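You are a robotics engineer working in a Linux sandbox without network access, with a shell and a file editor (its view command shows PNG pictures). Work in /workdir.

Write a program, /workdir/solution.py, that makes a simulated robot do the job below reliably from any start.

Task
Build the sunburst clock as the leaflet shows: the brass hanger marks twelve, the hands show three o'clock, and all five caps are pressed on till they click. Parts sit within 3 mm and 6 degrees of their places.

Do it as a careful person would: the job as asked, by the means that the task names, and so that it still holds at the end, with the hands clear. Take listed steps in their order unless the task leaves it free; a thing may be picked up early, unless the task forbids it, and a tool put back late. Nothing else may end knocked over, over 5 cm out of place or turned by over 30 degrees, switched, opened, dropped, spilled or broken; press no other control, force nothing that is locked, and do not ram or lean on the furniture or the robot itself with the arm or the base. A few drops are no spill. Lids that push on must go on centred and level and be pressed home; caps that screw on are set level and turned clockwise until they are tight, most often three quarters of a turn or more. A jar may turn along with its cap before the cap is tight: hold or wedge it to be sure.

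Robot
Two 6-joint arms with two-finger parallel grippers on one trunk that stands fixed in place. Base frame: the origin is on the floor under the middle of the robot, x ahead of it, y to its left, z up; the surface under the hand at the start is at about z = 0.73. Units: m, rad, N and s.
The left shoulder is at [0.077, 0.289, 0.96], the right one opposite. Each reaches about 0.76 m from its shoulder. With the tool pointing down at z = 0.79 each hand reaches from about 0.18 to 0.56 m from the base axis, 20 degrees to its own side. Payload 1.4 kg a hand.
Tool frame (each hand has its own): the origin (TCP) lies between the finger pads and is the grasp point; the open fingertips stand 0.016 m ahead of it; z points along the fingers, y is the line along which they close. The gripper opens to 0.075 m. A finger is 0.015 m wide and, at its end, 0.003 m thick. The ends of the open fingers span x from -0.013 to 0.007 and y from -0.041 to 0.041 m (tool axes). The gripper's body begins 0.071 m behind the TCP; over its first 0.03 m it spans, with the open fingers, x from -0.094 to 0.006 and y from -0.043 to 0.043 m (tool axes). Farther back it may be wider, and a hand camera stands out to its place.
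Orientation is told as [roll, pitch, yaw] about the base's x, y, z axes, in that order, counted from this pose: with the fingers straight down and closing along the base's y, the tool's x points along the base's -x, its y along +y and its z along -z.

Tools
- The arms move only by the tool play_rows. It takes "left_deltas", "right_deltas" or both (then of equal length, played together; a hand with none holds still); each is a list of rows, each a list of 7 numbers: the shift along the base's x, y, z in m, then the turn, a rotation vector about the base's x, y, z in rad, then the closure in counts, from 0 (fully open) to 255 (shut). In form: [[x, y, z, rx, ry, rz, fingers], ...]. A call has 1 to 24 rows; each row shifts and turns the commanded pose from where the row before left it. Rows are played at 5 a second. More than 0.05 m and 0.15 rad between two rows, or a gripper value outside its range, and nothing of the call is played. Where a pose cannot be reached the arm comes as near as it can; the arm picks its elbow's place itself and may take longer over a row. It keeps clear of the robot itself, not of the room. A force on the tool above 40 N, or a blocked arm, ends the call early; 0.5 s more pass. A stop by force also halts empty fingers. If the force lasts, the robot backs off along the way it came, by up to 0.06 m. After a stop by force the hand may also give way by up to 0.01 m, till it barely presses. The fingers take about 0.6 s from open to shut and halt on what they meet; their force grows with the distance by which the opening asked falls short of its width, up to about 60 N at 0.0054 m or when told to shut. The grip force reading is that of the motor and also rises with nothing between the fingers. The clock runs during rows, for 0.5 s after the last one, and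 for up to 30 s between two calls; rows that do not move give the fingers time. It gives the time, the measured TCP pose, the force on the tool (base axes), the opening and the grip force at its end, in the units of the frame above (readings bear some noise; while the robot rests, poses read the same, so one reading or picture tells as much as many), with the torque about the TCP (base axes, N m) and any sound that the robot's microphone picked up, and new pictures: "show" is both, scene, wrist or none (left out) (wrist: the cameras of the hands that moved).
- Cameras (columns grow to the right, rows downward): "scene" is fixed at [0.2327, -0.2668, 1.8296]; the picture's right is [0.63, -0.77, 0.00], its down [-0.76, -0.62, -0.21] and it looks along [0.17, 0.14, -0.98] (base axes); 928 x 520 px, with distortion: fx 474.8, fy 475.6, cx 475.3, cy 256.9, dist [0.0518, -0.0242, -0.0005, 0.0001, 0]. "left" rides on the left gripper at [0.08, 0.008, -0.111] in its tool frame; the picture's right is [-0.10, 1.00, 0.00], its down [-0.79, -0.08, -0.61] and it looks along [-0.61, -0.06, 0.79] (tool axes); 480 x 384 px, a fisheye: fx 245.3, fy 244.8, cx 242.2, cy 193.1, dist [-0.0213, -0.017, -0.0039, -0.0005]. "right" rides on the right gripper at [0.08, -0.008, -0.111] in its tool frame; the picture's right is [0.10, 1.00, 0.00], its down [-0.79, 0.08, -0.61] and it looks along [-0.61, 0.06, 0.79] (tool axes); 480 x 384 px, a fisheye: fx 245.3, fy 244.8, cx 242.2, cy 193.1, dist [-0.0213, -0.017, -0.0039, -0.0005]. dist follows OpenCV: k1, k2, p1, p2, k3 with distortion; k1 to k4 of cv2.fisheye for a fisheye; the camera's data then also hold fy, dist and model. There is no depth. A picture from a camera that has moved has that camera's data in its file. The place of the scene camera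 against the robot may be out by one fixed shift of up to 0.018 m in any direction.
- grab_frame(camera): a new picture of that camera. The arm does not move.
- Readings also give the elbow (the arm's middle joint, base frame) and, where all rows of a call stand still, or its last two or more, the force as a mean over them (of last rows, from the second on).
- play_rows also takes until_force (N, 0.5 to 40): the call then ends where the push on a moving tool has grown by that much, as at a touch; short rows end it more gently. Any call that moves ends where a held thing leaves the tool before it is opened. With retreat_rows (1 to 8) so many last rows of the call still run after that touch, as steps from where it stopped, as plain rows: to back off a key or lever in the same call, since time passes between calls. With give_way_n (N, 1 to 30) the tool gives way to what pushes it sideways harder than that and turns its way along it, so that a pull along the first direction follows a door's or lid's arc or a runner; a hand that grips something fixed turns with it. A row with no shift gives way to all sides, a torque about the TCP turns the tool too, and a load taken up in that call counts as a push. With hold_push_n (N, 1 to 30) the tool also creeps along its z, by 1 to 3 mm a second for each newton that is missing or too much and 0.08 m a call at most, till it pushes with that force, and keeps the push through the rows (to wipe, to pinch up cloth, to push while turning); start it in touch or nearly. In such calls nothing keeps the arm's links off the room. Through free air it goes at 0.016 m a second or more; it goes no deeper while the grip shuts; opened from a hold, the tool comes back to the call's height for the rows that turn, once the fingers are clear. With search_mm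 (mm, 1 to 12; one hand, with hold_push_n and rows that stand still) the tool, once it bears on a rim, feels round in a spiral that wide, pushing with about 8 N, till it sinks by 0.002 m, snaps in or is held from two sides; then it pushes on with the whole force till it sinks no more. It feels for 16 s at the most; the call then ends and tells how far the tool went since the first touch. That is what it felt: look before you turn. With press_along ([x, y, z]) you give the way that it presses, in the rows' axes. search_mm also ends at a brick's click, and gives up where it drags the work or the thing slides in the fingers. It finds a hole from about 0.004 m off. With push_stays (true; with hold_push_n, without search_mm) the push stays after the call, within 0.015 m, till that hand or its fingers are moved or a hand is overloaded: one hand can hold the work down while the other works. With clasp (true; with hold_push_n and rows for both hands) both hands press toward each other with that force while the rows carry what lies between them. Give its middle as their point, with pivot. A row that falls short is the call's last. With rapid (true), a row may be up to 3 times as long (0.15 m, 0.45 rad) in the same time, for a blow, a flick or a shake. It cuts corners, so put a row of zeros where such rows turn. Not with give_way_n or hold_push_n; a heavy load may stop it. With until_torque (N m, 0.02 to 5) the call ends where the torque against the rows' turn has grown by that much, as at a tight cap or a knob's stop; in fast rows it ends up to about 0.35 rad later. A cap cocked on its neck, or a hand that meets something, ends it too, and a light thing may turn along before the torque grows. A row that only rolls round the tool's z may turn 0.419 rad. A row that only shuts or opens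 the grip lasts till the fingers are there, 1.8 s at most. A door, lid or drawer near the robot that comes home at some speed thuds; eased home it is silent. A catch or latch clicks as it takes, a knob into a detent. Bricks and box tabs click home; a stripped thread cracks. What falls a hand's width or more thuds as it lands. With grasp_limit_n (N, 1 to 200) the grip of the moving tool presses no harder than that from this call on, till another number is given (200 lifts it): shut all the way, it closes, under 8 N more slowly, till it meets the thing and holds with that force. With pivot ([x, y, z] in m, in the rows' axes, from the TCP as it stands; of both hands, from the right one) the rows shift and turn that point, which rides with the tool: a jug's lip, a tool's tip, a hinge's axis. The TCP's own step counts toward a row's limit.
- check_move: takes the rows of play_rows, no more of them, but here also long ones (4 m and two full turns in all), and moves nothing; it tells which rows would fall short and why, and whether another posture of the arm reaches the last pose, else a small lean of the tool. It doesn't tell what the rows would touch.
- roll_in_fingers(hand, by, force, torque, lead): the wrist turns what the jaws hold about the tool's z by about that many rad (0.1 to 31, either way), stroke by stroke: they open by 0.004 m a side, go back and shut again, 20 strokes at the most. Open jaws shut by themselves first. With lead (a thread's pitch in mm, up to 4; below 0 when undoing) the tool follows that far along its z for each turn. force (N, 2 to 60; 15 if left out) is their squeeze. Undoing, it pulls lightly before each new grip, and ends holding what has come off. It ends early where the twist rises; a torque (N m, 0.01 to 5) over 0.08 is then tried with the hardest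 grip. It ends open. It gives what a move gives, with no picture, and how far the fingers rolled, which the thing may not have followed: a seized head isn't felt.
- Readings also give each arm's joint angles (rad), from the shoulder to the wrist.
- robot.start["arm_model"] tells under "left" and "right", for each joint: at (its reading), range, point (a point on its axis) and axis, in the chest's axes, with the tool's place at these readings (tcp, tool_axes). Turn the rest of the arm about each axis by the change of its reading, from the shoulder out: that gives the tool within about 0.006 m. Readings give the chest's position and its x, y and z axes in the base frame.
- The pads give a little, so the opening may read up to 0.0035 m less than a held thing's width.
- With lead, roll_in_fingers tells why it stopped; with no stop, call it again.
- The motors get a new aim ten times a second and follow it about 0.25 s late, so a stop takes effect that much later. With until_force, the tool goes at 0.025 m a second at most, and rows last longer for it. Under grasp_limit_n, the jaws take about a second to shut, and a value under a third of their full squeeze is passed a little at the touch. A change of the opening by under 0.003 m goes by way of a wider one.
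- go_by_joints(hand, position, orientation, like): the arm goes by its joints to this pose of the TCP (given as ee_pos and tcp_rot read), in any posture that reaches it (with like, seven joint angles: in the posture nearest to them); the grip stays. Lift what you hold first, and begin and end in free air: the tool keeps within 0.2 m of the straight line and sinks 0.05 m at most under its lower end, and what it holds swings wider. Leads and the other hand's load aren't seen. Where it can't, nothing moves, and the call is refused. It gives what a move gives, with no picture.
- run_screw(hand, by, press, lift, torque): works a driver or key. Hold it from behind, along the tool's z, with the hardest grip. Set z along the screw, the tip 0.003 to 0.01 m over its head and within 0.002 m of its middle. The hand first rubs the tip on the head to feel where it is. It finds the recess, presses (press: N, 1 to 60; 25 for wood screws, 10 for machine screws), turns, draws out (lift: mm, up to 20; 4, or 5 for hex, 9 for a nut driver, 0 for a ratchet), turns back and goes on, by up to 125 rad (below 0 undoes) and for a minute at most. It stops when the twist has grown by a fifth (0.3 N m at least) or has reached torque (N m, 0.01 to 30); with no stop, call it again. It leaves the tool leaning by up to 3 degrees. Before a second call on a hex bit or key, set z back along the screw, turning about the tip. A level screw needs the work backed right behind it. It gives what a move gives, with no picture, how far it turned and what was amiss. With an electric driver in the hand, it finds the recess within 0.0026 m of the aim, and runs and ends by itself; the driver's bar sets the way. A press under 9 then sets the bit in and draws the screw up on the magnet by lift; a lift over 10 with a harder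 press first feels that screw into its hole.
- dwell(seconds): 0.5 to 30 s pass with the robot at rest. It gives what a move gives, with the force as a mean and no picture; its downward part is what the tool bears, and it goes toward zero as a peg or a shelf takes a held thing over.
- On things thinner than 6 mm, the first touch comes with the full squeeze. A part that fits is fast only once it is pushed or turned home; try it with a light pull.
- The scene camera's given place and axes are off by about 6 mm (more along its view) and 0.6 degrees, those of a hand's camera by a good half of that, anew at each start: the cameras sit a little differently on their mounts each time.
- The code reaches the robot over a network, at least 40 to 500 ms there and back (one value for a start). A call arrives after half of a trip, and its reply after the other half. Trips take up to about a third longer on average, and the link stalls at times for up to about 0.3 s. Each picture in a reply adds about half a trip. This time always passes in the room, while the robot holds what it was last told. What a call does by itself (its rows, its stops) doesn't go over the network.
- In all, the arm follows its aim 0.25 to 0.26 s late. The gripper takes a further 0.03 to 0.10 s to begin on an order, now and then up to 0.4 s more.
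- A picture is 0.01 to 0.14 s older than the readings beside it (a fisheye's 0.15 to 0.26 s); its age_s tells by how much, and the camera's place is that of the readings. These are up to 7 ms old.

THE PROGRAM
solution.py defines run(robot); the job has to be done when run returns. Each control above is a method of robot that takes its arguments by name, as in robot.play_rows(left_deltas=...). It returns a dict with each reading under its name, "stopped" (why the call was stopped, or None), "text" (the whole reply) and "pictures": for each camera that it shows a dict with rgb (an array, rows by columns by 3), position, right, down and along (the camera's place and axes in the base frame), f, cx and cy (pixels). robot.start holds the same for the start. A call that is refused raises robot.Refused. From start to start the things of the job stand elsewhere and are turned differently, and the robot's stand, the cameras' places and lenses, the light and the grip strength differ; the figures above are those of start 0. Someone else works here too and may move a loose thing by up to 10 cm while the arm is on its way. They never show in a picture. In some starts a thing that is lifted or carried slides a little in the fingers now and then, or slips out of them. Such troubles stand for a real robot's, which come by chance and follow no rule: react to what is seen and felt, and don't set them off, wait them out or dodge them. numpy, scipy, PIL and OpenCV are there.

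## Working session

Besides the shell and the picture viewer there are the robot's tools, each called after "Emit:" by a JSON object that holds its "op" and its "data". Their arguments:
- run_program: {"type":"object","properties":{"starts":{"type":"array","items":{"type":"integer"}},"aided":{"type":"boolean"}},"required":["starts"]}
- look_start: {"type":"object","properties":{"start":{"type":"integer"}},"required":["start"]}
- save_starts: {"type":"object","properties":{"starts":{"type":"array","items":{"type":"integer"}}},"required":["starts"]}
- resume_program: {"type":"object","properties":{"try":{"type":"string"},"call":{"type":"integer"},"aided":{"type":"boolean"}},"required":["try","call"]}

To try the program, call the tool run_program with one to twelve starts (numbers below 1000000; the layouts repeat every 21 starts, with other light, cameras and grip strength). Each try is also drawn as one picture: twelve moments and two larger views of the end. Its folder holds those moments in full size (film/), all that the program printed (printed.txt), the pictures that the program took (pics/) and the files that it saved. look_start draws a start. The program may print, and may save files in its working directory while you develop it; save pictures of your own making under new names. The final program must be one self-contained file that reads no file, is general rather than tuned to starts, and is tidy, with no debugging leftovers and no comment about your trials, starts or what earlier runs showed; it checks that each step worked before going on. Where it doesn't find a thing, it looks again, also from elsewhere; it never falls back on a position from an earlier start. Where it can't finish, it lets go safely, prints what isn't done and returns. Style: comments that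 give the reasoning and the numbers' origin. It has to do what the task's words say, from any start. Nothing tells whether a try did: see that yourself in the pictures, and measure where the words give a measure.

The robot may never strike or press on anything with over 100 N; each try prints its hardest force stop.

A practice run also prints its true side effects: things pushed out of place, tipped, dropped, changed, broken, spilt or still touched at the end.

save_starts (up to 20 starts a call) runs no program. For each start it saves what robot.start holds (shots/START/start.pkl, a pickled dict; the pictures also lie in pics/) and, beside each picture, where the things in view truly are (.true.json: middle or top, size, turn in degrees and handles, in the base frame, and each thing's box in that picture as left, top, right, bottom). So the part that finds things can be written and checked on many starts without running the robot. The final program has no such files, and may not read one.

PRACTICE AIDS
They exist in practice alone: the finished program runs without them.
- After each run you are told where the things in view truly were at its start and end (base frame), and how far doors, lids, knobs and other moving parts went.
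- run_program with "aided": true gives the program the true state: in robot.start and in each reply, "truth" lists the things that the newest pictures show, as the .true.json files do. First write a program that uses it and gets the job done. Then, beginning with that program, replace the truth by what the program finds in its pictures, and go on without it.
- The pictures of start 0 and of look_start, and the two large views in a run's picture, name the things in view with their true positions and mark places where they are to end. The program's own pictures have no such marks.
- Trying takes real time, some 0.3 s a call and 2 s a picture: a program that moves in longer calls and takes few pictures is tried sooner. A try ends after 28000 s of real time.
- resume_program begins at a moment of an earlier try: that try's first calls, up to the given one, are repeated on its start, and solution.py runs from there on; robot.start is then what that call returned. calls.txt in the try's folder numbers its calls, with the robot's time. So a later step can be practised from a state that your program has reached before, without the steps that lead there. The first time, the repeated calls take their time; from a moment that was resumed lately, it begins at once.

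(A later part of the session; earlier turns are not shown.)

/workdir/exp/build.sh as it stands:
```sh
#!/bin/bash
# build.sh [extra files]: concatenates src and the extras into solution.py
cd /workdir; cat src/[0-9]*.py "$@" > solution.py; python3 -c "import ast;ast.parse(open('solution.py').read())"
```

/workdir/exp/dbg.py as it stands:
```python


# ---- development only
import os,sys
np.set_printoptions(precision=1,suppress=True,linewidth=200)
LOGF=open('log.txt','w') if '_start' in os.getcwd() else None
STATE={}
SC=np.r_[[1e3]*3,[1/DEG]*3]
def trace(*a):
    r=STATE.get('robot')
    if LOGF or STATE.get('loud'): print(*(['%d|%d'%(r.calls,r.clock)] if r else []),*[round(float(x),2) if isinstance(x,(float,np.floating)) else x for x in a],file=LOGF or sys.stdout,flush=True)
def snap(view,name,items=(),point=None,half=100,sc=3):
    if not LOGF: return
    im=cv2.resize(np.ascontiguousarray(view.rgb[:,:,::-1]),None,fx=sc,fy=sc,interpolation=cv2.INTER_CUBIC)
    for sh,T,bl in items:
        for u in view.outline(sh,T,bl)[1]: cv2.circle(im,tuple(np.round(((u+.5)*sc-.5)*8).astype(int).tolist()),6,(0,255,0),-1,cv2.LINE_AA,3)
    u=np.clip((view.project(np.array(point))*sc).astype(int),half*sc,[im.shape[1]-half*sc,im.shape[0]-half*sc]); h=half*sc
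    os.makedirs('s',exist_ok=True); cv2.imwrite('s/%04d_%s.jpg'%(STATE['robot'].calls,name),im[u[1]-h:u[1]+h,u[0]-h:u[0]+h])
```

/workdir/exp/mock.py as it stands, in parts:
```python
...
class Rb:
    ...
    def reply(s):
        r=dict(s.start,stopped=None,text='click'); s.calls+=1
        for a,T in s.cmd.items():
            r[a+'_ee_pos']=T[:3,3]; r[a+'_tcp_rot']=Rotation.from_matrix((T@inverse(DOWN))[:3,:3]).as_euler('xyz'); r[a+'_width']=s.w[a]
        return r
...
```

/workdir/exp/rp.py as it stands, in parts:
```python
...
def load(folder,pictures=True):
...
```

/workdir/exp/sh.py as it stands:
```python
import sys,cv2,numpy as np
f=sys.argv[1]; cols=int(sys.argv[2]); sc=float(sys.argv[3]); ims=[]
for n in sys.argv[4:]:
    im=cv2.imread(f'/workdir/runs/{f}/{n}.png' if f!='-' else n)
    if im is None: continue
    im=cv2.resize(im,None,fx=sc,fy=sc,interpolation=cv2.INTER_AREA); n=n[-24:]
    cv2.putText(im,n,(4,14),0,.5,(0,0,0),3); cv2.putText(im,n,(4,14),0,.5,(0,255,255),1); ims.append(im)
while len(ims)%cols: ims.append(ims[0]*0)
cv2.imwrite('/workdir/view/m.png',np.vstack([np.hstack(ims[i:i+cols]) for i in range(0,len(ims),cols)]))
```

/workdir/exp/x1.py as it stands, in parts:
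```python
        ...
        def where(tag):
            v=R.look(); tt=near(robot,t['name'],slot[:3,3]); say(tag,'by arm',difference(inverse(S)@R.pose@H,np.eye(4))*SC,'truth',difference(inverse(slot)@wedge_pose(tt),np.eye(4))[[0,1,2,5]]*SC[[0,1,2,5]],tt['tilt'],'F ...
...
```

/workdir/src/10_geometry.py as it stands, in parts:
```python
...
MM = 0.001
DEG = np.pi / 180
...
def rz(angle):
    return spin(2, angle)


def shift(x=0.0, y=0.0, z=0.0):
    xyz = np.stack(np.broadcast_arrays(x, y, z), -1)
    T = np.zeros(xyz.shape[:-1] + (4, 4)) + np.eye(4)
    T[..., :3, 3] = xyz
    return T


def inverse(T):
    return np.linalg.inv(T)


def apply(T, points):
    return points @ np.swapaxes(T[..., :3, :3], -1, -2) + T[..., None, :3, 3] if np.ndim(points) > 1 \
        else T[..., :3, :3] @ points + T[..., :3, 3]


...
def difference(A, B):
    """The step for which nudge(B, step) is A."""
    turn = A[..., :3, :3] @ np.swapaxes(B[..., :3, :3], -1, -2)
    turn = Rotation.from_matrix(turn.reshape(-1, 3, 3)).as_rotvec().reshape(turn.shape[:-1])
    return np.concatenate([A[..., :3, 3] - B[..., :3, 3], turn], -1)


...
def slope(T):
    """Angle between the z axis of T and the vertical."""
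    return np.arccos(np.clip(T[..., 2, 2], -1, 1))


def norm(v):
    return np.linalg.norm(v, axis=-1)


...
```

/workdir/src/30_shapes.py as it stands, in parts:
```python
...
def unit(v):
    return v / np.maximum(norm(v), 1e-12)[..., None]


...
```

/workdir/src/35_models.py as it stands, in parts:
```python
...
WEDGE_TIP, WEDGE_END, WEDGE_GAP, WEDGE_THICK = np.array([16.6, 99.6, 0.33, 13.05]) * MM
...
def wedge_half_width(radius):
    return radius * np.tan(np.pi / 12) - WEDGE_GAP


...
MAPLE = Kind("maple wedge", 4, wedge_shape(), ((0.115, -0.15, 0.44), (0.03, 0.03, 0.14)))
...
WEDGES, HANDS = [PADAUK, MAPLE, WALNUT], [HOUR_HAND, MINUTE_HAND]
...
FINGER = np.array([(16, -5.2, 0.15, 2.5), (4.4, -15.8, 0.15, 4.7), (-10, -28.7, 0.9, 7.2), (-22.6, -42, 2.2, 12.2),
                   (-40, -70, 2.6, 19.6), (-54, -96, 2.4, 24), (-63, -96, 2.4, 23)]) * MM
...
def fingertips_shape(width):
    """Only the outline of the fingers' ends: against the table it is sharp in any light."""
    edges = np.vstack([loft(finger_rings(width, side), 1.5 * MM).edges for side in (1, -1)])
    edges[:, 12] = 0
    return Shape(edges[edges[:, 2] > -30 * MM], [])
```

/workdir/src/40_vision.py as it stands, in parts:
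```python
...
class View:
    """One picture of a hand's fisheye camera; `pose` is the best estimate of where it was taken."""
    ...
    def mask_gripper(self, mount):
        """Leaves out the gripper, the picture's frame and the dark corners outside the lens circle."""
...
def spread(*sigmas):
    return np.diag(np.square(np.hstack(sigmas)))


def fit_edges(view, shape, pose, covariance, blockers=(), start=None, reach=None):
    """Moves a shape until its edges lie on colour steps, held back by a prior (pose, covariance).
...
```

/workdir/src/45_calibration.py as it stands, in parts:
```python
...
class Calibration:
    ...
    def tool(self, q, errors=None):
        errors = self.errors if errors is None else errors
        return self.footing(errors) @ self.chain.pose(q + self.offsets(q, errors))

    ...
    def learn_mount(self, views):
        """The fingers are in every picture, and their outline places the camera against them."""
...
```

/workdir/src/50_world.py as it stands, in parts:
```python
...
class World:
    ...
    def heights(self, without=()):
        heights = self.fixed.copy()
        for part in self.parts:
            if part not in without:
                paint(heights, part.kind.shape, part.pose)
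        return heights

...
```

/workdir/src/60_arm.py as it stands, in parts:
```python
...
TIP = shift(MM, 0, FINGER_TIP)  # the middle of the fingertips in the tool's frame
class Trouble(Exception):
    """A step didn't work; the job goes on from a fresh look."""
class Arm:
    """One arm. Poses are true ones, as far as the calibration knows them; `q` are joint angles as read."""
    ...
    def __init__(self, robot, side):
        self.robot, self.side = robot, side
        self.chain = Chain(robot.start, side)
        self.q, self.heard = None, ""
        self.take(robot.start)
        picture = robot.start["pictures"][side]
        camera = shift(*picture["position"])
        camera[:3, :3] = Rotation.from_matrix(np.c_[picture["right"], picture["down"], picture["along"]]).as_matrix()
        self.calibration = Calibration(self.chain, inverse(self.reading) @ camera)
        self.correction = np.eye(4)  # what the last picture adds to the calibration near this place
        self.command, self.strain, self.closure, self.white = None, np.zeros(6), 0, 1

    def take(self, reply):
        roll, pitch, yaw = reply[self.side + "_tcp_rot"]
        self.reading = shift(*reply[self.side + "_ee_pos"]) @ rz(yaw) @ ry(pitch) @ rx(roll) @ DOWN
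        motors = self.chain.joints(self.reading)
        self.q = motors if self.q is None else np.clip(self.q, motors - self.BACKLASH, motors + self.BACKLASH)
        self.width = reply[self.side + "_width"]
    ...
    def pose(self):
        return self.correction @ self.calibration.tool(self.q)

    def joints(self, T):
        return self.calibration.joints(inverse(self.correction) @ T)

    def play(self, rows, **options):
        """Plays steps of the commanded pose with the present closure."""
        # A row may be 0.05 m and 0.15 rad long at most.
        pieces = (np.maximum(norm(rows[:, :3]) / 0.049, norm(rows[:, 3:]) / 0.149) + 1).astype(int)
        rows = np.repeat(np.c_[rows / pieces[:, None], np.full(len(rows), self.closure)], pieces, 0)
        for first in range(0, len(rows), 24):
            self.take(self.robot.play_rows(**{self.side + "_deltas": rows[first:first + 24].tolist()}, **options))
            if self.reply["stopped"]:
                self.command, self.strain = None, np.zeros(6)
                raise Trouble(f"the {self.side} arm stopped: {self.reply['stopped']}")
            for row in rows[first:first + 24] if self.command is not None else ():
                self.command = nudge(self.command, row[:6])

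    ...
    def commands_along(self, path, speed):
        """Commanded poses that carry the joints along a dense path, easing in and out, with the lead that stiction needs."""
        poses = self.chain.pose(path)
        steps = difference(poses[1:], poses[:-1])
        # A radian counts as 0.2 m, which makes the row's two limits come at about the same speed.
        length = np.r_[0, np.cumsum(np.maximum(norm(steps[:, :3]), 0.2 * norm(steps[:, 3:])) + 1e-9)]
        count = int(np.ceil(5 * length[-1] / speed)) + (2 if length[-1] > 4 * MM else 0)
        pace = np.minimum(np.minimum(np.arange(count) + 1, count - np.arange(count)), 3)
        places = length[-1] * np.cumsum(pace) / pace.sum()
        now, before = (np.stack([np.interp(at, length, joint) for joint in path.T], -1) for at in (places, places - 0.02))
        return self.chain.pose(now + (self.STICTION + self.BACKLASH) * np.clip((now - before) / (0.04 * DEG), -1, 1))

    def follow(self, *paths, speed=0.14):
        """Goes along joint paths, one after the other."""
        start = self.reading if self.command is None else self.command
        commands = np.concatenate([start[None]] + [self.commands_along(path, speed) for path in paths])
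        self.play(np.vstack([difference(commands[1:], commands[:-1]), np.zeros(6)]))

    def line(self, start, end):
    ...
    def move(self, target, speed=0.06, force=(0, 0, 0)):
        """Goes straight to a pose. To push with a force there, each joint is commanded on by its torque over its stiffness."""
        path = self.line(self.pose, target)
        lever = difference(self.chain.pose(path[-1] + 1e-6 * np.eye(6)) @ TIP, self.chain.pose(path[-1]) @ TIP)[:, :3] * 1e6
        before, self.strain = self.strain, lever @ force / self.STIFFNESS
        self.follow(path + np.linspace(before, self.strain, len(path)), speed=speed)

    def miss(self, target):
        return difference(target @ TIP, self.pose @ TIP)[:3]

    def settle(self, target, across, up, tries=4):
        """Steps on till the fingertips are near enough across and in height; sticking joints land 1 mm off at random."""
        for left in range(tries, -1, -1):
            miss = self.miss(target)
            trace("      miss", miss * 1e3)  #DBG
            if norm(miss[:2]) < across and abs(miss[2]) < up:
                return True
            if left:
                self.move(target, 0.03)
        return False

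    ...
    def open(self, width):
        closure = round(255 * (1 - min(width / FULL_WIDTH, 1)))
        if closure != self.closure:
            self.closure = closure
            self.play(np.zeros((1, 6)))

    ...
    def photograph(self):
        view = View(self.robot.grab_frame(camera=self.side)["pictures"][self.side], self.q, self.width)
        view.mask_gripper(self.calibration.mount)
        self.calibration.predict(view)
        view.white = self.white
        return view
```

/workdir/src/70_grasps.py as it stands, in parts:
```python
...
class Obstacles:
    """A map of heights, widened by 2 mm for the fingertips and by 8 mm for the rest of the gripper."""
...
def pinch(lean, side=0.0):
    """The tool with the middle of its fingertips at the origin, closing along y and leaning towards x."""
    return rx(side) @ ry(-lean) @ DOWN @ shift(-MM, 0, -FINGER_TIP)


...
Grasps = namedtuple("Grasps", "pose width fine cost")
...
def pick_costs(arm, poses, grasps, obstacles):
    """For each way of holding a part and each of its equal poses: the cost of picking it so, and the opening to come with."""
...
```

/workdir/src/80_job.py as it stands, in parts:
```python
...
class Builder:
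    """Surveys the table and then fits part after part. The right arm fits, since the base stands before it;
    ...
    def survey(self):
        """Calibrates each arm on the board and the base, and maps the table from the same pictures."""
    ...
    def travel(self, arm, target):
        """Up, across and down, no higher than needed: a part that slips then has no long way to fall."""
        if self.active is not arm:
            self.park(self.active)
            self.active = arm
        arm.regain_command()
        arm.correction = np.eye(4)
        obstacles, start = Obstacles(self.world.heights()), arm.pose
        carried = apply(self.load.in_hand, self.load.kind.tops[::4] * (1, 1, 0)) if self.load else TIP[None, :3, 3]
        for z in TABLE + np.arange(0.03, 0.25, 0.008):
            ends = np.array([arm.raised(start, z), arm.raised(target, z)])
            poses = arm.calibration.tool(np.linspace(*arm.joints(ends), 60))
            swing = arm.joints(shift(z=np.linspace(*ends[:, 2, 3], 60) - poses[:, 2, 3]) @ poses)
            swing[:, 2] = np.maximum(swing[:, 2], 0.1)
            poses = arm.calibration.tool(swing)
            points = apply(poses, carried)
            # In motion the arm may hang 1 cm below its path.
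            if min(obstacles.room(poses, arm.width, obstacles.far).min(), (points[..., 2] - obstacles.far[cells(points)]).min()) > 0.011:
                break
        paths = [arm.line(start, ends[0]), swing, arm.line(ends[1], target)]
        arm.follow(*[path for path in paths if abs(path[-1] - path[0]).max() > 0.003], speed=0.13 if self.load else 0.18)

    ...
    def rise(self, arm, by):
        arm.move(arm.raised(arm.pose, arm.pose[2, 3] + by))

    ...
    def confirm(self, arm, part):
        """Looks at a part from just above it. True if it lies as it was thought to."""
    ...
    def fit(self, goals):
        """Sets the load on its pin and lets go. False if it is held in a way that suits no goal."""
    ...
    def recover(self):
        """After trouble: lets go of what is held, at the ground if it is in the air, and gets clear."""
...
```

```bash
cd /workdir; python3 - <<'E'
s=open('src/60_arm.py').read()
s=s.replace('''        self.command, self.strain, self.closure, self.white = None, np.zeros(6), 0, 1
''','''        self.command, self.strain, self.closure, self.white = None, np.zeros(6), 0, 1
        self.forget_place()

    def forget_place(self):
        self.correction = np.eye(4)  # what the last picture adds to the calibration near this place
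        self.leads = np.outer((-1, 1), self.STICTION)  # backwards and forwards; they change with the posture
''').replace('''        self.correction = np.eye(4)  # what the last picture adds to the calibration near this place
        self.command,''','''        self.command,''')
s=s.replace('''            if self.reply["stopped"]:
                self.command, self.strain = None, np.zeros(6)
                raise Trouble(f"the {self.side} arm stopped: {self.reply['stopped']}")
''','''            if self.reply["stopped"] or "out of reach" in self.reply["text"]:
                self.command, self.strain = None, np.zeros(6)
                raise Trouble(f"the {self.side} arm stopped: {self.reply['stopped'] or 'out of reach'}")
''')
s=s.replace('''        return self.chain.pose(now + (self.STICTION + self.BACKLASH) * np.clip((now - before) / (0.04 * DEG), -1, 1))

    def follow(self, *paths, speed=0.14):
        """Goes along joint paths, one after the other."""
        start = self.reading if self.command is None else self.command
        commands = np.concatenate([start[None]] + [self.commands_along(path, speed) for path in paths])
        self.play(np.vstack([difference(commands[1:], commands[:-1]), np.zeros(6)]))
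''','''        return now + self.lead(np.clip((now - before) / (0.04 * DEG), -1, 1))

    def lead(self, way):
        """How far each joint's command has to be ahead of its link to go backwards (-1), stay (0) or go forwards (1)."""
        return self.leads.mean(0) + way * ((self.leads[1] - self.leads[0]) / 2 + self.BACKLASH)

    def send(self, commands):
        poses = np.concatenate([[self.reading if self.command is None else self.command], self.chain.pose(commands)])
        self.play(np.vstack([difference(poses[1:], poses[:-1]), np.zeros(6)]))

    def follow(self, *paths, speed=0.14):
        """Goes along joint paths, one after the other."""
        self.send(np.vstack([self.commands_along(path, speed) for path in paths]))

    def jacobian(self, q):
        """The fingertips' shift and turn per radian, a row for each joint."""
        return difference(self.calibration.tool(q + 1e-6 * np.eye(6)) @ TIP, self.calibration.tool(q) @ TIP) * 1e6
''')
s=s.replace('''        """Commanded poses that carry the joints along a dense path''','''        """Joint commands that carry the joints along a dense path''')
s=s.replace('''        lever = difference(self.chain.pose(path[-1] + 1e-6 * np.eye(6)) @ TIP, self.chain.pose(path[-1]) @ TIP)[:, :3] * 1e6
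        before, self.strain = self.strain, lever @ force / self.STIFFNESS
''','''        before, self.strain = self.strain, self.jacobian(path[-1])[:, :3] @ force / self.STIFFNESS
''')
s=s.replace('''    def settle(self, target, across, up, tries=4):
        """Steps on till the fingertips are near enough across and in height; sticking joints land 1 mm off at random."""''','''    def step(self, target, in_free_air=True):
        """A move of millimetres. Each joint that moves lands about 0.1 degrees off, so as few are moved as will do,
        with a degree of turn counted like a millimetre. In free air their leads are learnt from where they land."""
        weights = np.repeat([1 / MM, 1 / DEG], 3)
        jacobian, error = self.jacobian(self.q) * weights, difference(target @ TIP, self.pose @ TIP) * weights
        chosen = np.array(list(product((0, 1), repeat=6)))[1:]
        turns = chosen * (np.linalg.pinv(jacobian.T * chosen[:, None]) @ error)
        turn = turns[np.argmin(norm(turns @ jacobian - error) ** 2 + chosen @ (0.1 * DEG * norm(jacobian)) ** 2)]
        way, aim, motors = np.sign(turn), self.q + turn, self.chain.joints(self.reading)
        first = motors + self.lead(way) - way * (self.BACKLASH + 0.15 * DEG)
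        self.strain = np.zeros(6)
        self.send(np.linspace(first, np.where(way, aim + self.lead(way), first), 4))
        if in_free_air:
            stuck = abs(self.chain.joints(self.reading) - motors) < 0.05 * DEG
            short = np.where(stuck, way * np.maximum(abs(turn), 0.15 * DEG), 0.7 * (aim - self.q)).clip(-0.3 * DEG, 0.3 * DEG)
            self.leads += short * abs(way) * (0.7 + 0.3 * np.outer((-1, 1), way))
            self.leads = self.leads.clip(*(np.outer((-1, 1), self.STICTION) + limit * DEG for limit in (-0.8, 0.8)))

    def settle(self, target, across, up, tries=4):
        """Steps on till the fingertips are near enough across and in height."""''')
s=s.replace('''                self.move(target, 0.03)
        return False''','''                self.step(target)
        return False''')
open('src/60_arm.py','w').write(s)
s=open('src/80_job.py').read()
s=s.replace("        arm.correction = np.eye(4)\n        obstacles, start","        arm.forget_place()\n        obstacles, start")
open('src/80_job.py','w').write(s)
E
cat > exp/x5.py <<'E'


def run(robot):
    b = Builder(robot); b.survey(); arm = b.fitter; w = b.world
    T = [(180, l, d, f) for l in (0, -10, -20) for d in (4.3, 8) for f in (8, 25)] + [(0, l, d, f) for l in (0, -15, 15, 28) for d, f in ((4.3, 20), (3, 20), (4.3, 55))] \
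        + [(180, l, d, f) for l in (0, 15, 28) for d, f in ((10.5, 8), (10.5, 25), (10.5, 55))] + [(180, 0, 4.3, 4), (180, 0, 4.3, 55), (180, 0, 3, 15)]
    k = int(os.getcwd().split('start')[-1]) // 21
    pad = np.array([(x, 0, z) for z in np.arange(16, -11, -1.0) for x in (7, np.interp(z, FINGER[::-1, 0] / MM, FINGER[::-1, 1] / MM))]) * MM
    for flip, lean, depth, force in T[k::3]:
        touching = apply(pinch(lean * DEG), pad); lift = WEDGE_THICK - depth * MM - touching[:, 2].min()
        t = touching[touching[:, 2] + lift < WEDGE_THICK, 0]
        g = shift(-12 * MM) @ rz((180 - flip) * DEG) @ shift(-(t.min() + t.max()) / 2, 0, lift) @ pinch(lean * DEG)
        width = 2 * wedge_half_width(68 * MM + np.ptp(t) / 2); tab = Grasps(g[None], np.array([width]), np.array([True]), np.zeros(1))
        for again in range(3):
            opts = []
            for p in w.parts:
                if p.kind in WEDGES and slope(p.pose) < 4 * DEG:
                    c, o = pick_costs(arm, p.pose[None], tab, Obstacles(w.heights([p]))); opts.append((c[0, 0] + 3 * norm(p.middle - arm.pose[:3, 3]), o[0, 0], p))
            c, o, p = min(opts, key=lambda x: x[0])
            if np.isinf(c): print(flip, lean, 'none'); break
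            try:
                b.travel(arm, shift(z=(depth + 8) * MM) @ p.pose @ g); arm.open(o)
                if not b.confirm(arm, p): continue
                tg = p.pose @ g; arm.settle(shift(z=(depth + 3) * MM) @ tg, 1.2 * MM, 2 * MM, 2); arm.move(tg, .04); arm.settle(tg, 1 * MM, .5 * MM, 4); arm.move(arm.pose)
                m0 = arm.miss(tg); arm.closure = 255; arm.play(np.zeros((1, 6)), grasp_limit_n=force); w1 = arm.width; arm.play(np.zeros((5, 6))); w2 = arm.width
                m1 = arm.miss(tg); v = arm.photograph(); snap(v, 'grip', [], tg[:3, 3])
                print(robot.calls, 'AB'[flip > 0], 'lean', lean, 'd', depth, 'F', force, 'w %.1f: %.1f %.1f' % (width * 1e3, w1 * 1e3, w2 * 1e3), arm.reply['right_grasp_force'], m0 * 1e3, m1 * 1e3)
                arm.open(o); b.rise(arm, (depth + 12) * MM); b.confirm(arm, p)
            except Trouble as e:
                print('AB'[flip > 0], lean, depth, force, str(e)[40:80]); b.recover()
            break
E
exp/build.sh exp/dbg.py exp/x5.py exp/rec.py
```

```text
(no output)
```

Emit:
{"op": "run_program", "data": {"starts": [3,24,45]}}

```text
start 3: the program ran to its end; ended at 406 s after 232 calls; force stops 0; side effects: none; picture: runs/015_start3/film.png
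truly, at the start (base frame, m): padauk clock wedge middle [0.289, -0.23, 0.742], turned 25.0 degrees; maple clock wedge middle [0.277, -0.373, 0.737], turned 87.0 degrees; walnut clock wedge middle [0.305, -0.015, 0.743], turned -21.0 degrees; padauk clock wedge middle [0.501, -0.416, 0.746], turned -87.0 degrees; maple clock wedge middle [0.544, 0.092, 0.746], turned -63.0 degrees; walnut clock wedge middle [0.394, -0.65, 0.737], turned -153.0 degrees; padauk clock wedge middle [0.286, 0.096, 0.737], turned 96.0 degrees; maple clock wedge middle [0.483, -0.536, 0.746], turned 180.0 degrees; walnut clock wedge middle [0.451, 0.089, 0.746], turned -73.0 degrees; padauk clock wedge middle [0.381, -0.397, 0.746], turned -116.0 degrees; maple clock wedge middle [0.433, 0.227, 0.741], turned -180.0 degrees; walnut clock wedge middle [0.53, -0.615, 0.737], turned -16.0 degrees; clock rosette middle [0.655, -0.302, 0.735], turned -68.0 degrees; short hour hand middle [0.565, -0.418, 0.75], turned -90.0 degrees; long minute hand middle [0.597, -0.518, 0.75], turned -90.0 degrees; brass clock cap middle [0.407, -0.039, 0.745], turned 124.0 degrees
truly, at the end (base frame, m): padauk clock wedge middle [0.289, -0.23, 0.742], turned 25.0 degrees; maple clock wedge middle [0.28, -0.303, 0.737], turned 87.0 degrees; walnut clock wedge middle [0.305, -0.015, 0.743], turned -21.0 degrees; padauk clock wedge middle [0.494, -0.483, 0.746], turned -101.0 degrees; maple clock wedge middle [0.544, 0.092, 0.746], turned -63.0 degrees; walnut clock wedge middle [0.394, -0.65, 0.737], turned -153.0 degrees; padauk clock wedge middle [0.286, 0.096, 0.737], turned 96.0 degrees; maple clock wedge middle [0.482, -0.539, 0.746], turned -178.0 degrees; walnut clock wedge middle [0.451, 0.089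, 0.746], turned -73.0 degrees; padauk clock wedge middle [0.34, -0.459, 0.746], turned -125.0 degrees; maple clock wedge middle [0.433, 0.227, 0.741], turned -179.0 degrees; walnut clock wedge middle [0.53, -0.615, 0.737], turned -16.0 degrees; clock rosette middle [0.655, -0.302, 0.735], turned -68.0 degrees; short hour hand middle [0.565, -0.418, 0.75], turned -90.0 degrees; long minute hand middle [0.597, -0.518, 0.75], turned -90.0 degrees; brass clock cap middle [0.407, -0.039, 0.745], turned 124.0 degrees
60 B lean 0 d 4.3 F 8 w 40.0: 36.2 36.2 6.8 [0.2 0.  0. ] [ 0.6 -0.4  0.1]
75 B lean 0 d 8 F 25 w 40.8: 36.2 36.2 20.8 [-0.3 -0.5 -0.1] [-0.3 -0.5 -0.1]
89 B lean -10 d 8 F 8 w 41.6: 35.6 35.6 8.4 [ 0.1 -0.4  0.5] [ 0.1 -0.4  0.5]
103 B lean -20 d 4.3 F 25 w 40.8: 0.0 0.0 0.0 [ 0.2 -0.2 -0. ] [ 0.  -0.3 -0.3]
A 0 4.3 20 (right hand): the held thing left the to
135 A lean -15 d 4.3 F 20 w 40.5: 0.0 0.0 36.0 [ 0.7 -0.4  0.3] [-0.4  0.3 -1.5]
153 A lean 15 d 4.3 F 20 w 39.2: 41.6 41.6 16.1 [ 2.7 -1.4  0.8] [ 2.7 -1.3  0.9]
168 A lean 28 d 4.3 F 20 w 36.3: 37.5 37.5 15.9 [ 0.4 -0.4  0.1] [ 0.1 -0.2 -0.1]
186 B lean 0 d 10.5 F 8 w 41.5: 37.0 37.0 11.0 [ 4.6 -2.1  1.9] [ 3.6 -2.   1.8]
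202 B lean 15 d 10.5 F 8 w 40.6: 35.6 35.6 11.2 [ 1.5 -1.5  1.6] [ 2.9 -1.9  1.8]
215 B lean 28 d 10.5 F 8 w 40.3: 36.2 36.2 11.0 [ 0.7 -0.6 -0.4] [ 0.6 -0.6 -0.5]
229 B lean 0 d 4.3 F 4 w 40.0: 0.0 0.0 23.0 [-0.2  0.6 -0.6] [-0.1  0.2 -0.7]
cpu 19

start 24: the program ran to its end; ended at 374 s after 231 calls; force stops 0; side effects: none; picture: runs/015_start24/film.png
truly, at the start (base frame, m): padauk clock wedge middle [0.289, -0.23, 0.742], turned 25.0 degrees; maple clock wedge middle [0.277, -0.373, 0.737], turned 87.0 degrees; walnut clock wedge middle [0.305, -0.015, 0.743], turned -21.0 degrees; padauk clock wedge middle [0.501, -0.416, 0.746], turned -87.0 degrees; maple clock wedge middle [0.544, 0.092, 0.746], turned -63.0 degrees; walnut clock wedge middle [0.394, -0.65, 0.737], turned -153.0 degrees; padauk clock wedge middle [0.286, 0.096, 0.737], turned 96.0 degrees; maple clock wedge middle [0.483, -0.536, 0.746], turned 180.0 degrees; walnut clock wedge middle [0.451, 0.089, 0.746], turned -73.0 degrees; padauk clock wedge middle [0.381, -0.397, 0.746], turned -116.0 degrees; maple clock wedge middle [0.433, 0.227, 0.741], turned -180.0 degrees; walnut clock wedge middle [0.53, -0.615, 0.737], turned -16.0 degrees; clock rosette middle [0.655, -0.302, 0.735], turned -68.0 degrees; short hour hand middle [0.565, -0.418, 0.75], turned -90.0 degrees; long minute hand middle [0.597, -0.518, 0.75], turned -90.0 degrees; brass clock cap middle [0.407, -0.039, 0.745], turned 124.0 degrees
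truly, at the end (base frame, m): padauk clock wedge middle [0.289, -0.23, 0.742], turned 25.0 degrees; maple clock wedge middle [0.277, -0.373, 0.737], turned 87.0 degrees; walnut clock wedge middle [0.305, -0.015, 0.743], turned -21.0 degrees; padauk clock wedge middle [0.518, -0.534, 0.746], turned -92.0 degrees; maple clock wedge middle [0.544, 0.092, 0.746], turned -63.0 degrees; walnut clock wedge middle [0.394, -0.65, 0.737], turned -153.0 degrees; padauk clock wedge middle [0.286, 0.096, 0.737], turned 96.0 degrees; maple clock wedge middle [0.322, -0.555, 0.746], turned 179.0 degrees; walnut clock wedge middle [0.451, 0.089, 0.746], turned -73.0 degrees; padauk clock wedge middle [0.264, -0.548, 0.737], turned -114.0 degrees; maple clock wedge middle [0.433, 0.227, 0.741], turned -179.0 degrees; walnut clock wedge middle [0.53, -0.615, 0.737], turned -16.0 degrees; clock rosette middle [0.655, -0.302, 0.735], turned -68.0 degrees; short hour hand middle [0.565, -0.418, 0.75], turned -90.0 degrees; long minute hand middle [0.597, -0.518, 0.75], turned -90.0 degrees; brass clock cap middle [0.407, -0.039, 0.745], turned 124.0 degrees
58 B lean 0 d 4.3 F 25 w 40.0: 0.0 0.0 30.7 [-0.6 -0.3 -0.2] [-0.5 -0.8  0.3]
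72 B lean -10 d 4.3 F 8 w 40.4: 0.0 0.0 22.8 [-0.2  0.1 -0. ] [-0.9 -1.8 -1. ]
86 B lean -10 d 8 F 25 w 41.6: 34.8 34.5 25.5 [-0.6 -0.1  0.3] [-0.9 -1.8 -0.2]
101 B lean -20 d 8 F 8 w 42.7: 35.7 35.7 6.5 [ 0.1  1.  -0.3] [-0.   1.2 -0.8]
A 0 3 20 (right hand): the held thing left the to
131 A lean -15 d 3 F 20 w 37.0: 0.0 0.0 41.0 [ 0.2 -0.1  0.3] [-0.3  0.4 -0.8]
148 A lean 15 d 3 F 20 w 36.0: 0.0 0.0 0.0 [-1.1  0.5  0. ] [-1.3  0.1  0.1]
A 28 3 20 (right hand): the held thing left the to
183 B lean 0 d 10.5 F 25 w 41.5: 38.3 38.3 20.9 [ 0.3 -0.2 -0.1] [ 0.2 -0.1 -0.2]
199 B lean 15 d 10.5 F 25 w 40.6: 38.0 38.0 21.2 [ 0.2 -0.1  0.2] [0.3 0.  0.3]
B 28 10.5 25 (right hand): the held thing left the to
228 B lean 0 d 4.3 F 55 w 40.0: 0.0 0.0 41.5 [ 0.  -0.1  0. ] [ 0.7 -0.5  0.1]
cpu 20

start 45: the program ran to its end; ended at 374 s after 230 calls; force stops 0; side effects: none; picture: runs/015_start45/film.png
truly, at the start (base frame, m): padauk clock wedge middle [0.289, -0.23, 0.742], turned 25.0 degrees; maple clock wedge middle [0.277, -0.373, 0.737], turned 87.0 degrees; walnut clock wedge middle [0.305, -0.015, 0.743], turned -21.0 degrees; padauk clock wedge middle [0.501, -0.416, 0.746], turned -87.0 degrees; maple clock wedge middle [0.544, 0.092, 0.746], turned -63.0 degrees; walnut clock wedge middle [0.394, -0.65, 0.737], turned -153.0 degrees; padauk clock wedge middle [0.286, 0.096, 0.737], turned 96.0 degrees; maple clock wedge middle [0.483, -0.536, 0.746], turned 180.0 degrees; walnut clock wedge middle [0.451, 0.089, 0.746], turned -73.0 degrees; padauk clock wedge middle [0.381, -0.397, 0.746], turned -116.0 degrees; maple clock wedge middle [0.433, 0.227, 0.741], turned -180.0 degrees; walnut clock wedge middle [0.53, -0.615, 0.737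], turned -16.0 degrees; clock rosette middle [0.655, -0.302, 0.735], turned -68.0 degrees; short hour hand middle [0.565, -0.418, 0.75], turned -90.0 degrees; long minute hand middle [0.597, -0.518, 0.75], turned -90.0 degrees; brass clock cap middle [0.407, -0.039, 0.745], turned 124.0 degrees
truly, at the end (base frame, m): padauk clock wedge middle [0.289, -0.23, 0.742], turned 25.0 degrees; maple clock wedge middle [0.277, -0.373, 0.737], turned 87.0 degrees; walnut clock wedge middle [0.305, -0.015, 0.743], turned -21.0 degrees; padauk clock wedge middle [0.501, -0.416, 0.746], turned -87.0 degrees; maple clock wedge middle [0.544, 0.092, 0.746], turned -63.0 degrees; walnut clock wedge middle [0.394, -0.65, 0.737], turned -153.0 degrees; padauk clock wedge middle [0.286, 0.096, 0.737], turned 96.0 degrees; maple clock wedge middle [0.483, -0.536, 0.746], turned 180.0 degrees; walnut clock wedge middle [0.451, 0.088, 0.746], turned -73.0 degrees; padauk clock wedge middle [0.337, -0.499, 0.746], turned -118.0 degrees; maple clock wedge middle [0.433, 0.227, 0.741], turned -179.0 degrees; walnut clock wedge middle [0.53, -0.615, 0.737], turned -16.0 degrees; clock rosette middle [0.655, -0.302, 0.735], turned -68.0 degrees; short hour hand middle [0.565, -0.418, 0.75], turned -90.0 degrees; long minute hand middle [0.597, -0.518, 0.75], turned -90.0 degrees; brass clock cap middle [0.407, -0.039, 0.745], turned 124.0 degrees
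59 B lean 0 d 8 F 8 w 40.8: 40.3 40.3 6.4 [ 0.3 -0.3 -0.2] [ 0.  -0.4 -0.7]
73 B lean -10 d 4.3 F 25 w 40.4: 39.3 39.3 20.8 [-0.5  0.1  0.3] [-0.6  0.1  0.3]
87 B lean -20 d 4.3 F 8 w 40.8: 39.8 39.8 7.9 [-1.4  0.9 -0.8] [-1.6  1.1 -0.9]
102 B lean -20 d 8 F 25 w 42.7: 42.1 41.9 26.1 [0.1 0.1 0.6] [-0.5  0.5  0.7]
118 A lean 0 d 4.3 F 55 w 40.0: 28.1 28.1 52.3 [0.5 0.1 0.5] [0.4 0.2 0.5]
132 A lean -15 d 4.3 F 55 w 40.5: 32.0 32.0 52.5 [-0.7  0.8 -0.2] [-0.9  0.9 -0.4]
147 A lean 15 d 4.3 F 55 w 39.2: 33.3 33.0 53.1 [-0.1 -0.3  0.4] [-0.5 -0.5  0.4]
163 A lean 28 d 4.3 F 55 w 36.3: 32.0 32.0 53.0 [-0.7  1.  -0.4] [-1.1  0.6 -0.8]
178 B lean 0 d 10.5 F 55 w 41.5: 39.3 39.3 52.4 [-2.3  1.2 -1.2] [-2.1  1.  -1.2]
195 B lean 15 d 10.5 F 55 w 40.6: 38.5 38.2 52.5 [-0.8  0.7 -0.8] [-0.6  0.6 -1. ]
211 B lean 28 d 10.5 F 55 w 40.3: 39.0 39.0 53.2 [-0.4  0.3  0.5] [-0.4  0.2  0.4]
B 0 3 15 (right hand): the held thing left the to
cpu 17
```

```bash
cd /workdir; R=runs/015_start; python3 exp/sh.py - 4 0.6 ${R}3/s/0060_grip.jpg ${R}3/s/0075_grip.jpg ${R}3/s/0153_grip.jpg ${R}3/s/0186_grip.jpg ${R}45/s/0059_grip.jpg ${R}45/s/0073_grip.jpg ${R}45/s/0118_grip.jpg ${R}45/s/0178_grip.jpg ${R}24/s/0086_grip.jpg ${R}24/s/0183_grip.jpg ${R}24/s/0131_grip.jpg ${R}24/s/0058_grip.jpg
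```

```text
(no output)
```

View /workdir/view/m.png

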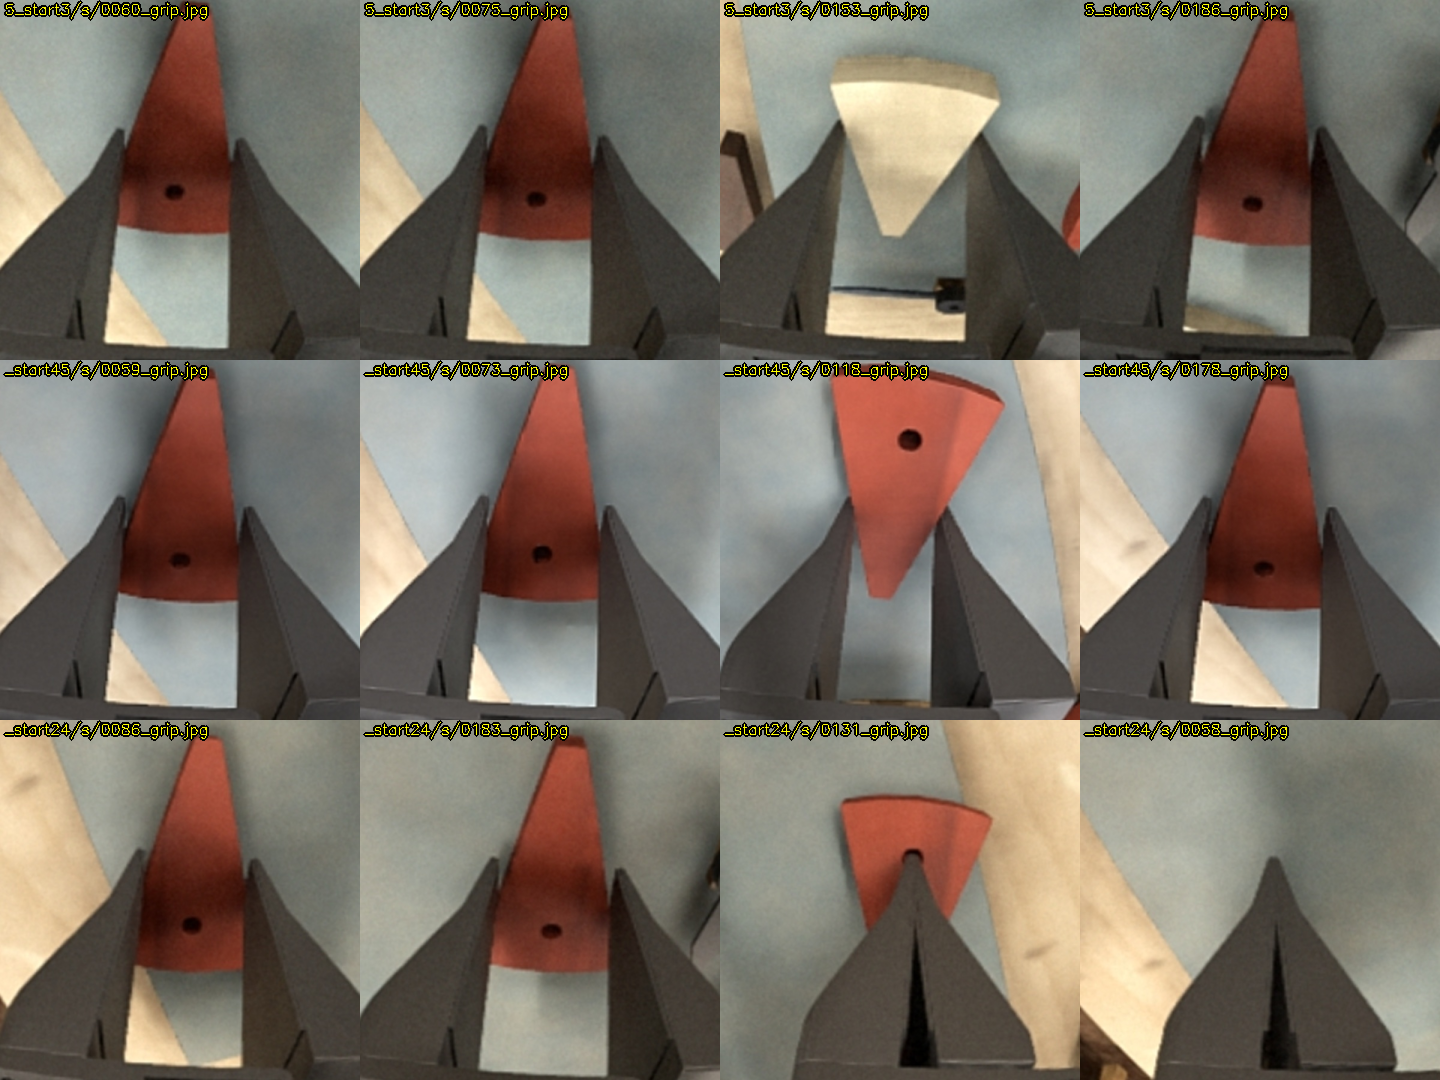

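```bash
cd /workdir/exp; cat > m1.py <<'E'
from dv import *
for f in sys.argv[1:]:
    L=rp.load('/workdir/runs/'+f); st=L[0][2]
    class Rb: start=st
    R=Arm(Rb,'right'); V=[]
    for i,(n,k,r) in enumerate(L):
        if isinstance(r,str): continue
        if n=='grab_frame':
            if 'right' in r['pictures']: v=View(r['pictures']['right'],R.q,R.width); v.i=i; v.cl=R.reply['right_grasp_force']; V.append(v)
        elif 'right_ee_pos' in r: R.take(r)
    m0=R.calibration.mount; R.calibration.learn_mount(V[:7]); m=R.calibration.mount
    los=unit(TIP[:3,3]-m[:3,3])
    print(f,'mount',m[:3,3]*1e3,'change',difference(m,m0)*SC,'f',V[0].focal,'w',V[0].width)
    out={}
    for v in V:
        v.pose=m; fit=fit_edges(v,fingertips_shape(v.width),np.eye(4),spread([4*MM]*3,[.05*DEG]*3))
        key='open' if v.width>.07 else 'half' if v.width>.045 else 'grip' if v.width>.02 else 'shut'
        out.setdefault(key,[]).append(np.r_[apply(fit.pose,TIP[:3,3])*1e3-TIP[:3,3]*1e3,fit.support])
    for k,o in out.items(): print('   ',k,len(o),np.median(o,0),np.std(o,0))
E
OMP_NUM_THREADS=1 python3 m1.py 015_start3 015_start24 015_start45; cd ..; for s in 3 24 45; do grep -E "seen|look" runs/015_start$s/log.txt | head -14 | cut -c1-90; echo; done
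```

```text
015_start3 mount [  76.61   -8.94 -107.52] change [-3.22 -1.04  3.71 -0.39 -0.05  0.11] f [245.3 244.8] w 0.0751
    open 13 [ 0.01 -0.    0.    0.8 ] [0.05 0.03 0.14 0.09]
    half 25 [0.03 0.03 0.06 0.84] [0.1  0.02 0.21 0.05]
    grip 9 [0.06 0.05 0.13 0.78] [0.25 0.03 0.48 0.02]
    shut 3 [-5.85  2.25  3.53  0.24] [1.24 0.19 1.95 0.01]
015_start24 mount [  78.31   -9.79 -107.52] change [-1.91 -2.29  3.61 -0.04  0.27  0.12] f [245.3 244.8] w 0.0751
    open 13 [-0.02  0.    0.03  0.79] [0.04 0.03 0.12 0.11]
    half 24 [ 0.11 -0.06 -0.15  0.86] [0.11 0.02 0.2  0.03]
    shut 5 [-4.42  0.82  2.41  0.19] [2.55 0.61 3.82 0.05]
    grip 7 [-0.01 -0.08  0.24  0.79] [0.12 0.02 0.24 0.03]
015_start45 mount [  80.7    -7.97 -110.51] change [ 0.88  0.03  0.73 -0.22  0.11  0.09] f [245.3 244.8] w 0.0749
    open 13 [0.   0.   0.02 0.85] [0.04 0.02 0.1  0.09]
    half 23 [-0.17  0.04  0.27  0.86] [0.12 0.03 0.19 0.02]
    grip 12 [-0.19  0.05  0.49  0.8 ] [0.22 0.03 0.46 0.03]
50|106     look 0.38 44 [ 0.3  0.1  0.1  0.  -0.   0.1]
50|106    seen padauk wedge 0.72 [ 6.  -0.8  0.4 -0.   0.1 -0.3]
52|110     look 0.39 47 [ 0.7 -0.2 -0.4 -0.1 -0.  -0. ]
52|110    seen padauk wedge 0.7 [ 0.8 -0.6 -0.8  0.2  0.1 -0.1]
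63|126     look None None [-0.  0.  0.  0. -0.  0.]
63|126    seen padauk wedge 0.67 [-1.1  1.6  1.5  0.2 -0.8 -0.3]
66|130     look 0.4 47 [ 0.4 -0.3  0.3 -0.1 -0.1  0. ]
66|130    seen padauk wedge 0.73 [ 0.4 -1.5 -0.8 -0.4  1.   0.1]
78|148     look None None [ 0. -0.  0.  0.  0.  0.]
78|148    seen padauk wedge 0.66 [-0.4  1.3  0.6 -0.1 -0.6 -0.2]
81|152     look 0.5 53 [-2.1 -0.3 -1.5 -0.   0.4 -0.2]
81|152    seen padauk wedge 0.65 [-3.1 -3.1 -1.1 -0.4 -0.4  0. ]
92|169     look 0.52 55 [-1.6 -0.2 -1.4 -0.   0.3 -0.1]
92|169    seen padauk wedge 0.64 [-0.1  0.2  0.5  0.6 -0.1  0. ]

50|98     look 0.42 43 [-1.   0.1 -1.1  0.1  0.2 -0.1]
50|98    seen padauk wedge 0.71 [ 3.6 -2.7 -1.2 -0.1 -0.  -0.1]
61|114     look 0.51 51 [-1.3  0.1 -0.6  0.1  0.2 -0.1]
61|114    seen padauk wedge 0.02 [-5.9  1.8  1.3 -0.2 -0.3 -4.9]
64|118     look 0.46 38 [-0.3  1.  -0.6  0.1  0.1  0. ]
64|118    seen padauk wedge 0.73 [ 1.1  0.8  0.3  0.5 -2.7  0.6]
75|135     look 0.66 51 [-1.8  1.3  0.4  0.2  0.1  0. ]
75|135    seen padauk wedge 0.23 [ 2.7 -8.   0.3 -1.4  0.3  4. ]
78|140     look 0.67 37 [-1.9  0.5  0.3  0.1  0.2  0.1]
78|140    seen padauk wedge 0.73 [ 0.  -0.4  0.2 -0.2 -2.1  0.4]
89|154     look 0.72 49 [-0.9  0.9  0.3  0.2  0.   0. ]
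89|154    seen padauk wedge 0.71 [ 2.9 -0.1  0.9 -1.4  0.1  1.4]
92|158     look 0.64 49 [-0.4  0.8  0.3  0.2 -0.   0. ]
92|158    seen padauk wedge 0.71 [-0.1 -0.5 -0.3  1.3 -0.2  0.1]

50|103     look 0.76 44 [-1.2  0.5 -0.4  0.1  0.2  0.1]
50|103    seen padauk wedge 0.76 [-0.5 -1.8  0.3  0.2  0.  -0.1]
62|120     look 0.78 50 [-1.  -0.4 -0.5 -0.   0.2 -0. ]
62|120    seen padauk wedge 0.72 [-0.1  0.7  0.9 -0.4 -1.1 -0.2]
65|124     look 0.76 53 [-1.2  0.4 -0.4  0.1  0.2  0. ]
65|124    seen padauk wedge 0.69 [-0.5 -0.6 -0.7  0.4  0.4 -0. ]
76|139     look 0.76 55 [-0.6  0.  -0.6  0.   0.1 -0. ]
76|139    seen padauk wedge 0.77 [ 0.3  0.4  0.3  0.  -0.3  0.4]
79|143     look 0.71 71 [-0.5  1.4  0.1  0.2  0.1 -0.1]
79|143    seen padauk wedge 0.74 [-0.1  0.  -0.3 -0.6  0.9  0.1]
90|158     look 0.74 71 [-0.2  0.1 -0.4  0.1  0.1 -0.1]
90|158    seen padauk wedge 0.77 [ 1.6 -0.7 -0.   0.4  0.3  0.7]
93|163     look 0.71 74 [-0.   1.8 -0.1  0.2  0.   0.1]
93|163    seen padauk wedge 0.76 [-0.3 -0.1 -0.1 -0.4 -0.3 -0.1]
```

```bash
cd /workdir/exp; cat > m2.py <<'E'
from dv import *
for f in sys.argv[1:]:
    L=rp.load('/workdir/runs/'+f); st=L[0][2]
    class Rb: start=st
    R=Arm(Rb,'right'); V=[]
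    for i,(n,k,r) in enumerate(L):
        if isinstance(r,str): continue
        if n=='grab_frame':
            if 'right' in r['pictures']: v=View(r['pictures']['right'],R.q,R.width); v.i=i; V.append(v)
        elif 'right_ee_pos' in r: R.take(r)
    R.calibration.learn_mount(V[:7]); m=R.calibration.mount; V={v.i:v for v in V}
    for l in open(f'/workdir/runs/{f}/printed.txt'):
        w=l.split()
        if not w[0].isdigit() or float(w[10])<5: continue
        v=V[int(w[0])]; v.pose=m; v.mask_gripper(m); lean,depth=float(w[3]),float(w[5]); flip=180*(w[1]=='B')
        pad = np.array([(x, 0, z) for z in np.arange(16, -11, -1.0) for x in (7, np.interp(z, FINGER[::-1, 0] / MM, FINGER[::-1, 1] / MM))]) * MM
        touching = apply(pinch(lean * DEG), pad); lift = WEDGE_THICK - depth * MM - touching[:, 2].min()
        t = touching[touching[:, 2] + lift < WEDGE_THICK, 0]
        g = shift(-12 * MM) @ rz((180 - flip) * DEG) @ shift(-(t.min() + t.max()) / 2, 0, lift) @ pinch(lean * DEG)
        fit=max((fit_edges(v,MAPLE.shape,inverse(g)@shift(x*MM),spread([4*MM]*3,[2*DEG]*3)) for x in (0,6,12,20)),key=lambda f:f.support)
        P=apply(inverse(fit.pose),pad); P=P[P[:,2]<WEDGE_THICK]
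        Rr=P[:,0]+.08
        print(f[-7:],' '.join(w[:11]),'| sup %.2f depth %.1f R %.1f..%.1f width there %.1f..%.1f'%(fit.support,(WEDGE_THICK-P[:,2].min())*1e3,Rr.min()*1e3,Rr.max()*1e3,2e3*wedge_half_width(Rr.min()),2e3*wedge_half_width(Rr.max())), 'tilt',difference(g@fit.pose,np.eye(4))[3:]/DEG)
E
OMP_NUM_THREADS=1 python3 m2.py 015_start3 015_start24 015_start45
```

```text
_start3 60 B lean 0 d 4.3 F 8 w 40.0: 36.2 | sup 0.70 depth 1.5 R 57.3..70.4 width there 30.0..37.1 tilt [ 0.79  0.31 -0.56]
_start3 75 B lean 0 d 8 F 25 w 40.8: 36.2 | sup 0.74 depth 4.4 R 55.3..71.1 width there 29.0..37.5 tilt [ 0.09 -0.15 -0.09]
_start3 89 B lean -10 d 8 F 8 w 41.6: 35.6 | sup 0.72 depth 14.5 R 54.6..84.8 width there 28.6..44.8 tilt [ 2.62 -0.12  0.29]
_start3 153 A lean 15 d 4.3 F 20 w 39.2: 41.6 | sup 0.81 depth 2.5 R 80.1..80.6 width there 42.3..42.5 tilt [-0.4   0.48 -1.17]
_start3 168 A lean 28 d 4.3 F 20 w 36.3: 37.5 | sup 0.78 depth 3.2 R 71.6..73.0 width there 37.7..38.4 tilt [-0.68 -0.05 -0.29]
_start3 186 B lean 0 d 10.5 F 8 w 41.5: 37.0 | sup 0.78 depth 8.5 R 52.8..72.4 width there 27.6..38.2 tilt [ 1.37 -1.22 -1.46]
_start3 202 B lean 15 d 10.5 F 8 w 40.6: 35.6 | sup 0.76 depth 9.6 R 53.2..70.4 width there 27.9..37.1 tilt [ 0.27 -0.34 -0.8 ]
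_start3 215 B lean 28 d 10.5 F 8 w 40.3: 36.2 | sup 0.66 depth 7.8 R 54.5..69.3 width there 28.5..36.5 tilt [ 0.67 -0.58 -0.23]
start24 86 B lean -10 d 8 F 25 w 41.6: 34.8 | sup 0.70 depth 12.1 R 54.7..81.7 width there 28.6..43.1 tilt [ 2.19 -0.1   1.13]
start24 101 B lean -20 d 8 F 8 w 42.7: 35.7 | sup 0.81 depth 2.9 R 67.7..72.4 width there 35.6..38.2 tilt [-0.14  0.26  1.02]
start24 183 B lean 0 d 10.5 F 25 w 41.5: 38.3 | sup 0.80 depth 6.9 R 57.0..74.7 width there 29.9..39.4 tilt [-0.37 -0.32  0.75]
start24 199 B lean 15 d 10.5 F 25 w 40.6: 38.0 | sup 0.78 depth 8.1 R 58.4..74.8 width there 30.6..39.4 tilt [-0.08  0.1   0.33]
start45 59 B lean 0 d 8 F 8 w 40.8: 40.3 | sup 0.76 depth 6.7 R 60.2..77.9 width there 31.6..41.1 tilt [-0.01 -0.55 -0.34]
start45 73 B lean -10 d 4.3 F 25 w 40.4: 39.3 | sup 0.78 depth 5.0 R 61.1..78.5 width there 32.1..41.4 tilt [0.97 0.28 0.24]
start45 87 B lean -20 d 4.3 F 8 w 40.8: 39.8 | sup 0.82 depth 3.2 R 72.2..78.2 width there 38.0..41.3 tilt [ 0.   -0.61  0.45]
start45 102 B lean -20 d 8 F 25 w 42.7: 42.1 | sup 0.77 depth 8.3 R 57.7..84.7 width there 30.3..44.7 tilt [0.01 0.51 0.06]
start45 118 A lean 0 d 4.3 F 55 w 40.0: 28.1 | sup 0.88 depth 5.0 R 39.4..56.2 width there 20.4..29.4 tilt [ 0.18  0.58 -3.75]
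start45 132 A lean -15 d 4.3 F 55 w 40.5: 32.0 | sup 0.88 depth 4.8 R 45.1..63.8 width there 23.5..33.5 tilt [0.25 1.66 2.75]
start45 147 A lean 15 d 4.3 F 55 w 39.2: 33.3 | sup 0.89 depth 4.0 R 53.6..66.5 width there 28.1..35.0 tilt [-0.16 -0.31 -0.08]
start45 163 A lean 28 d 4.3 F 55 w 36.3: 32.0 | sup 0.87 depth 2.4 R 63.1..64.0 width there 33.1..33.7 tilt [-0.39 -0.58 -3.3 ]
start45 178 B lean 0 d 10.5 F 55 w 41.5: 39.3 | sup 0.76 depth 8.3 R 58.1..77.7 width there 30.5..41.0 tilt [ 0.07 -0.73  0.9 ]
start45 195 B lean 15 d 10.5 F 55 w 40.6: 38.5 | sup 0.71 depth 8.7 R 58.8..75.4 width there 30.9..39.8 tilt [ 0.96 -0.47  1.6 ]
start45 211 B lean 28 d 10.5 F 55 w 40.3: 39.0 | sup 0.74 depth 9.7 R 59.7..76.2 width there 31.4..40.2 tilt [-0.24 -0.76 -1.99]
```

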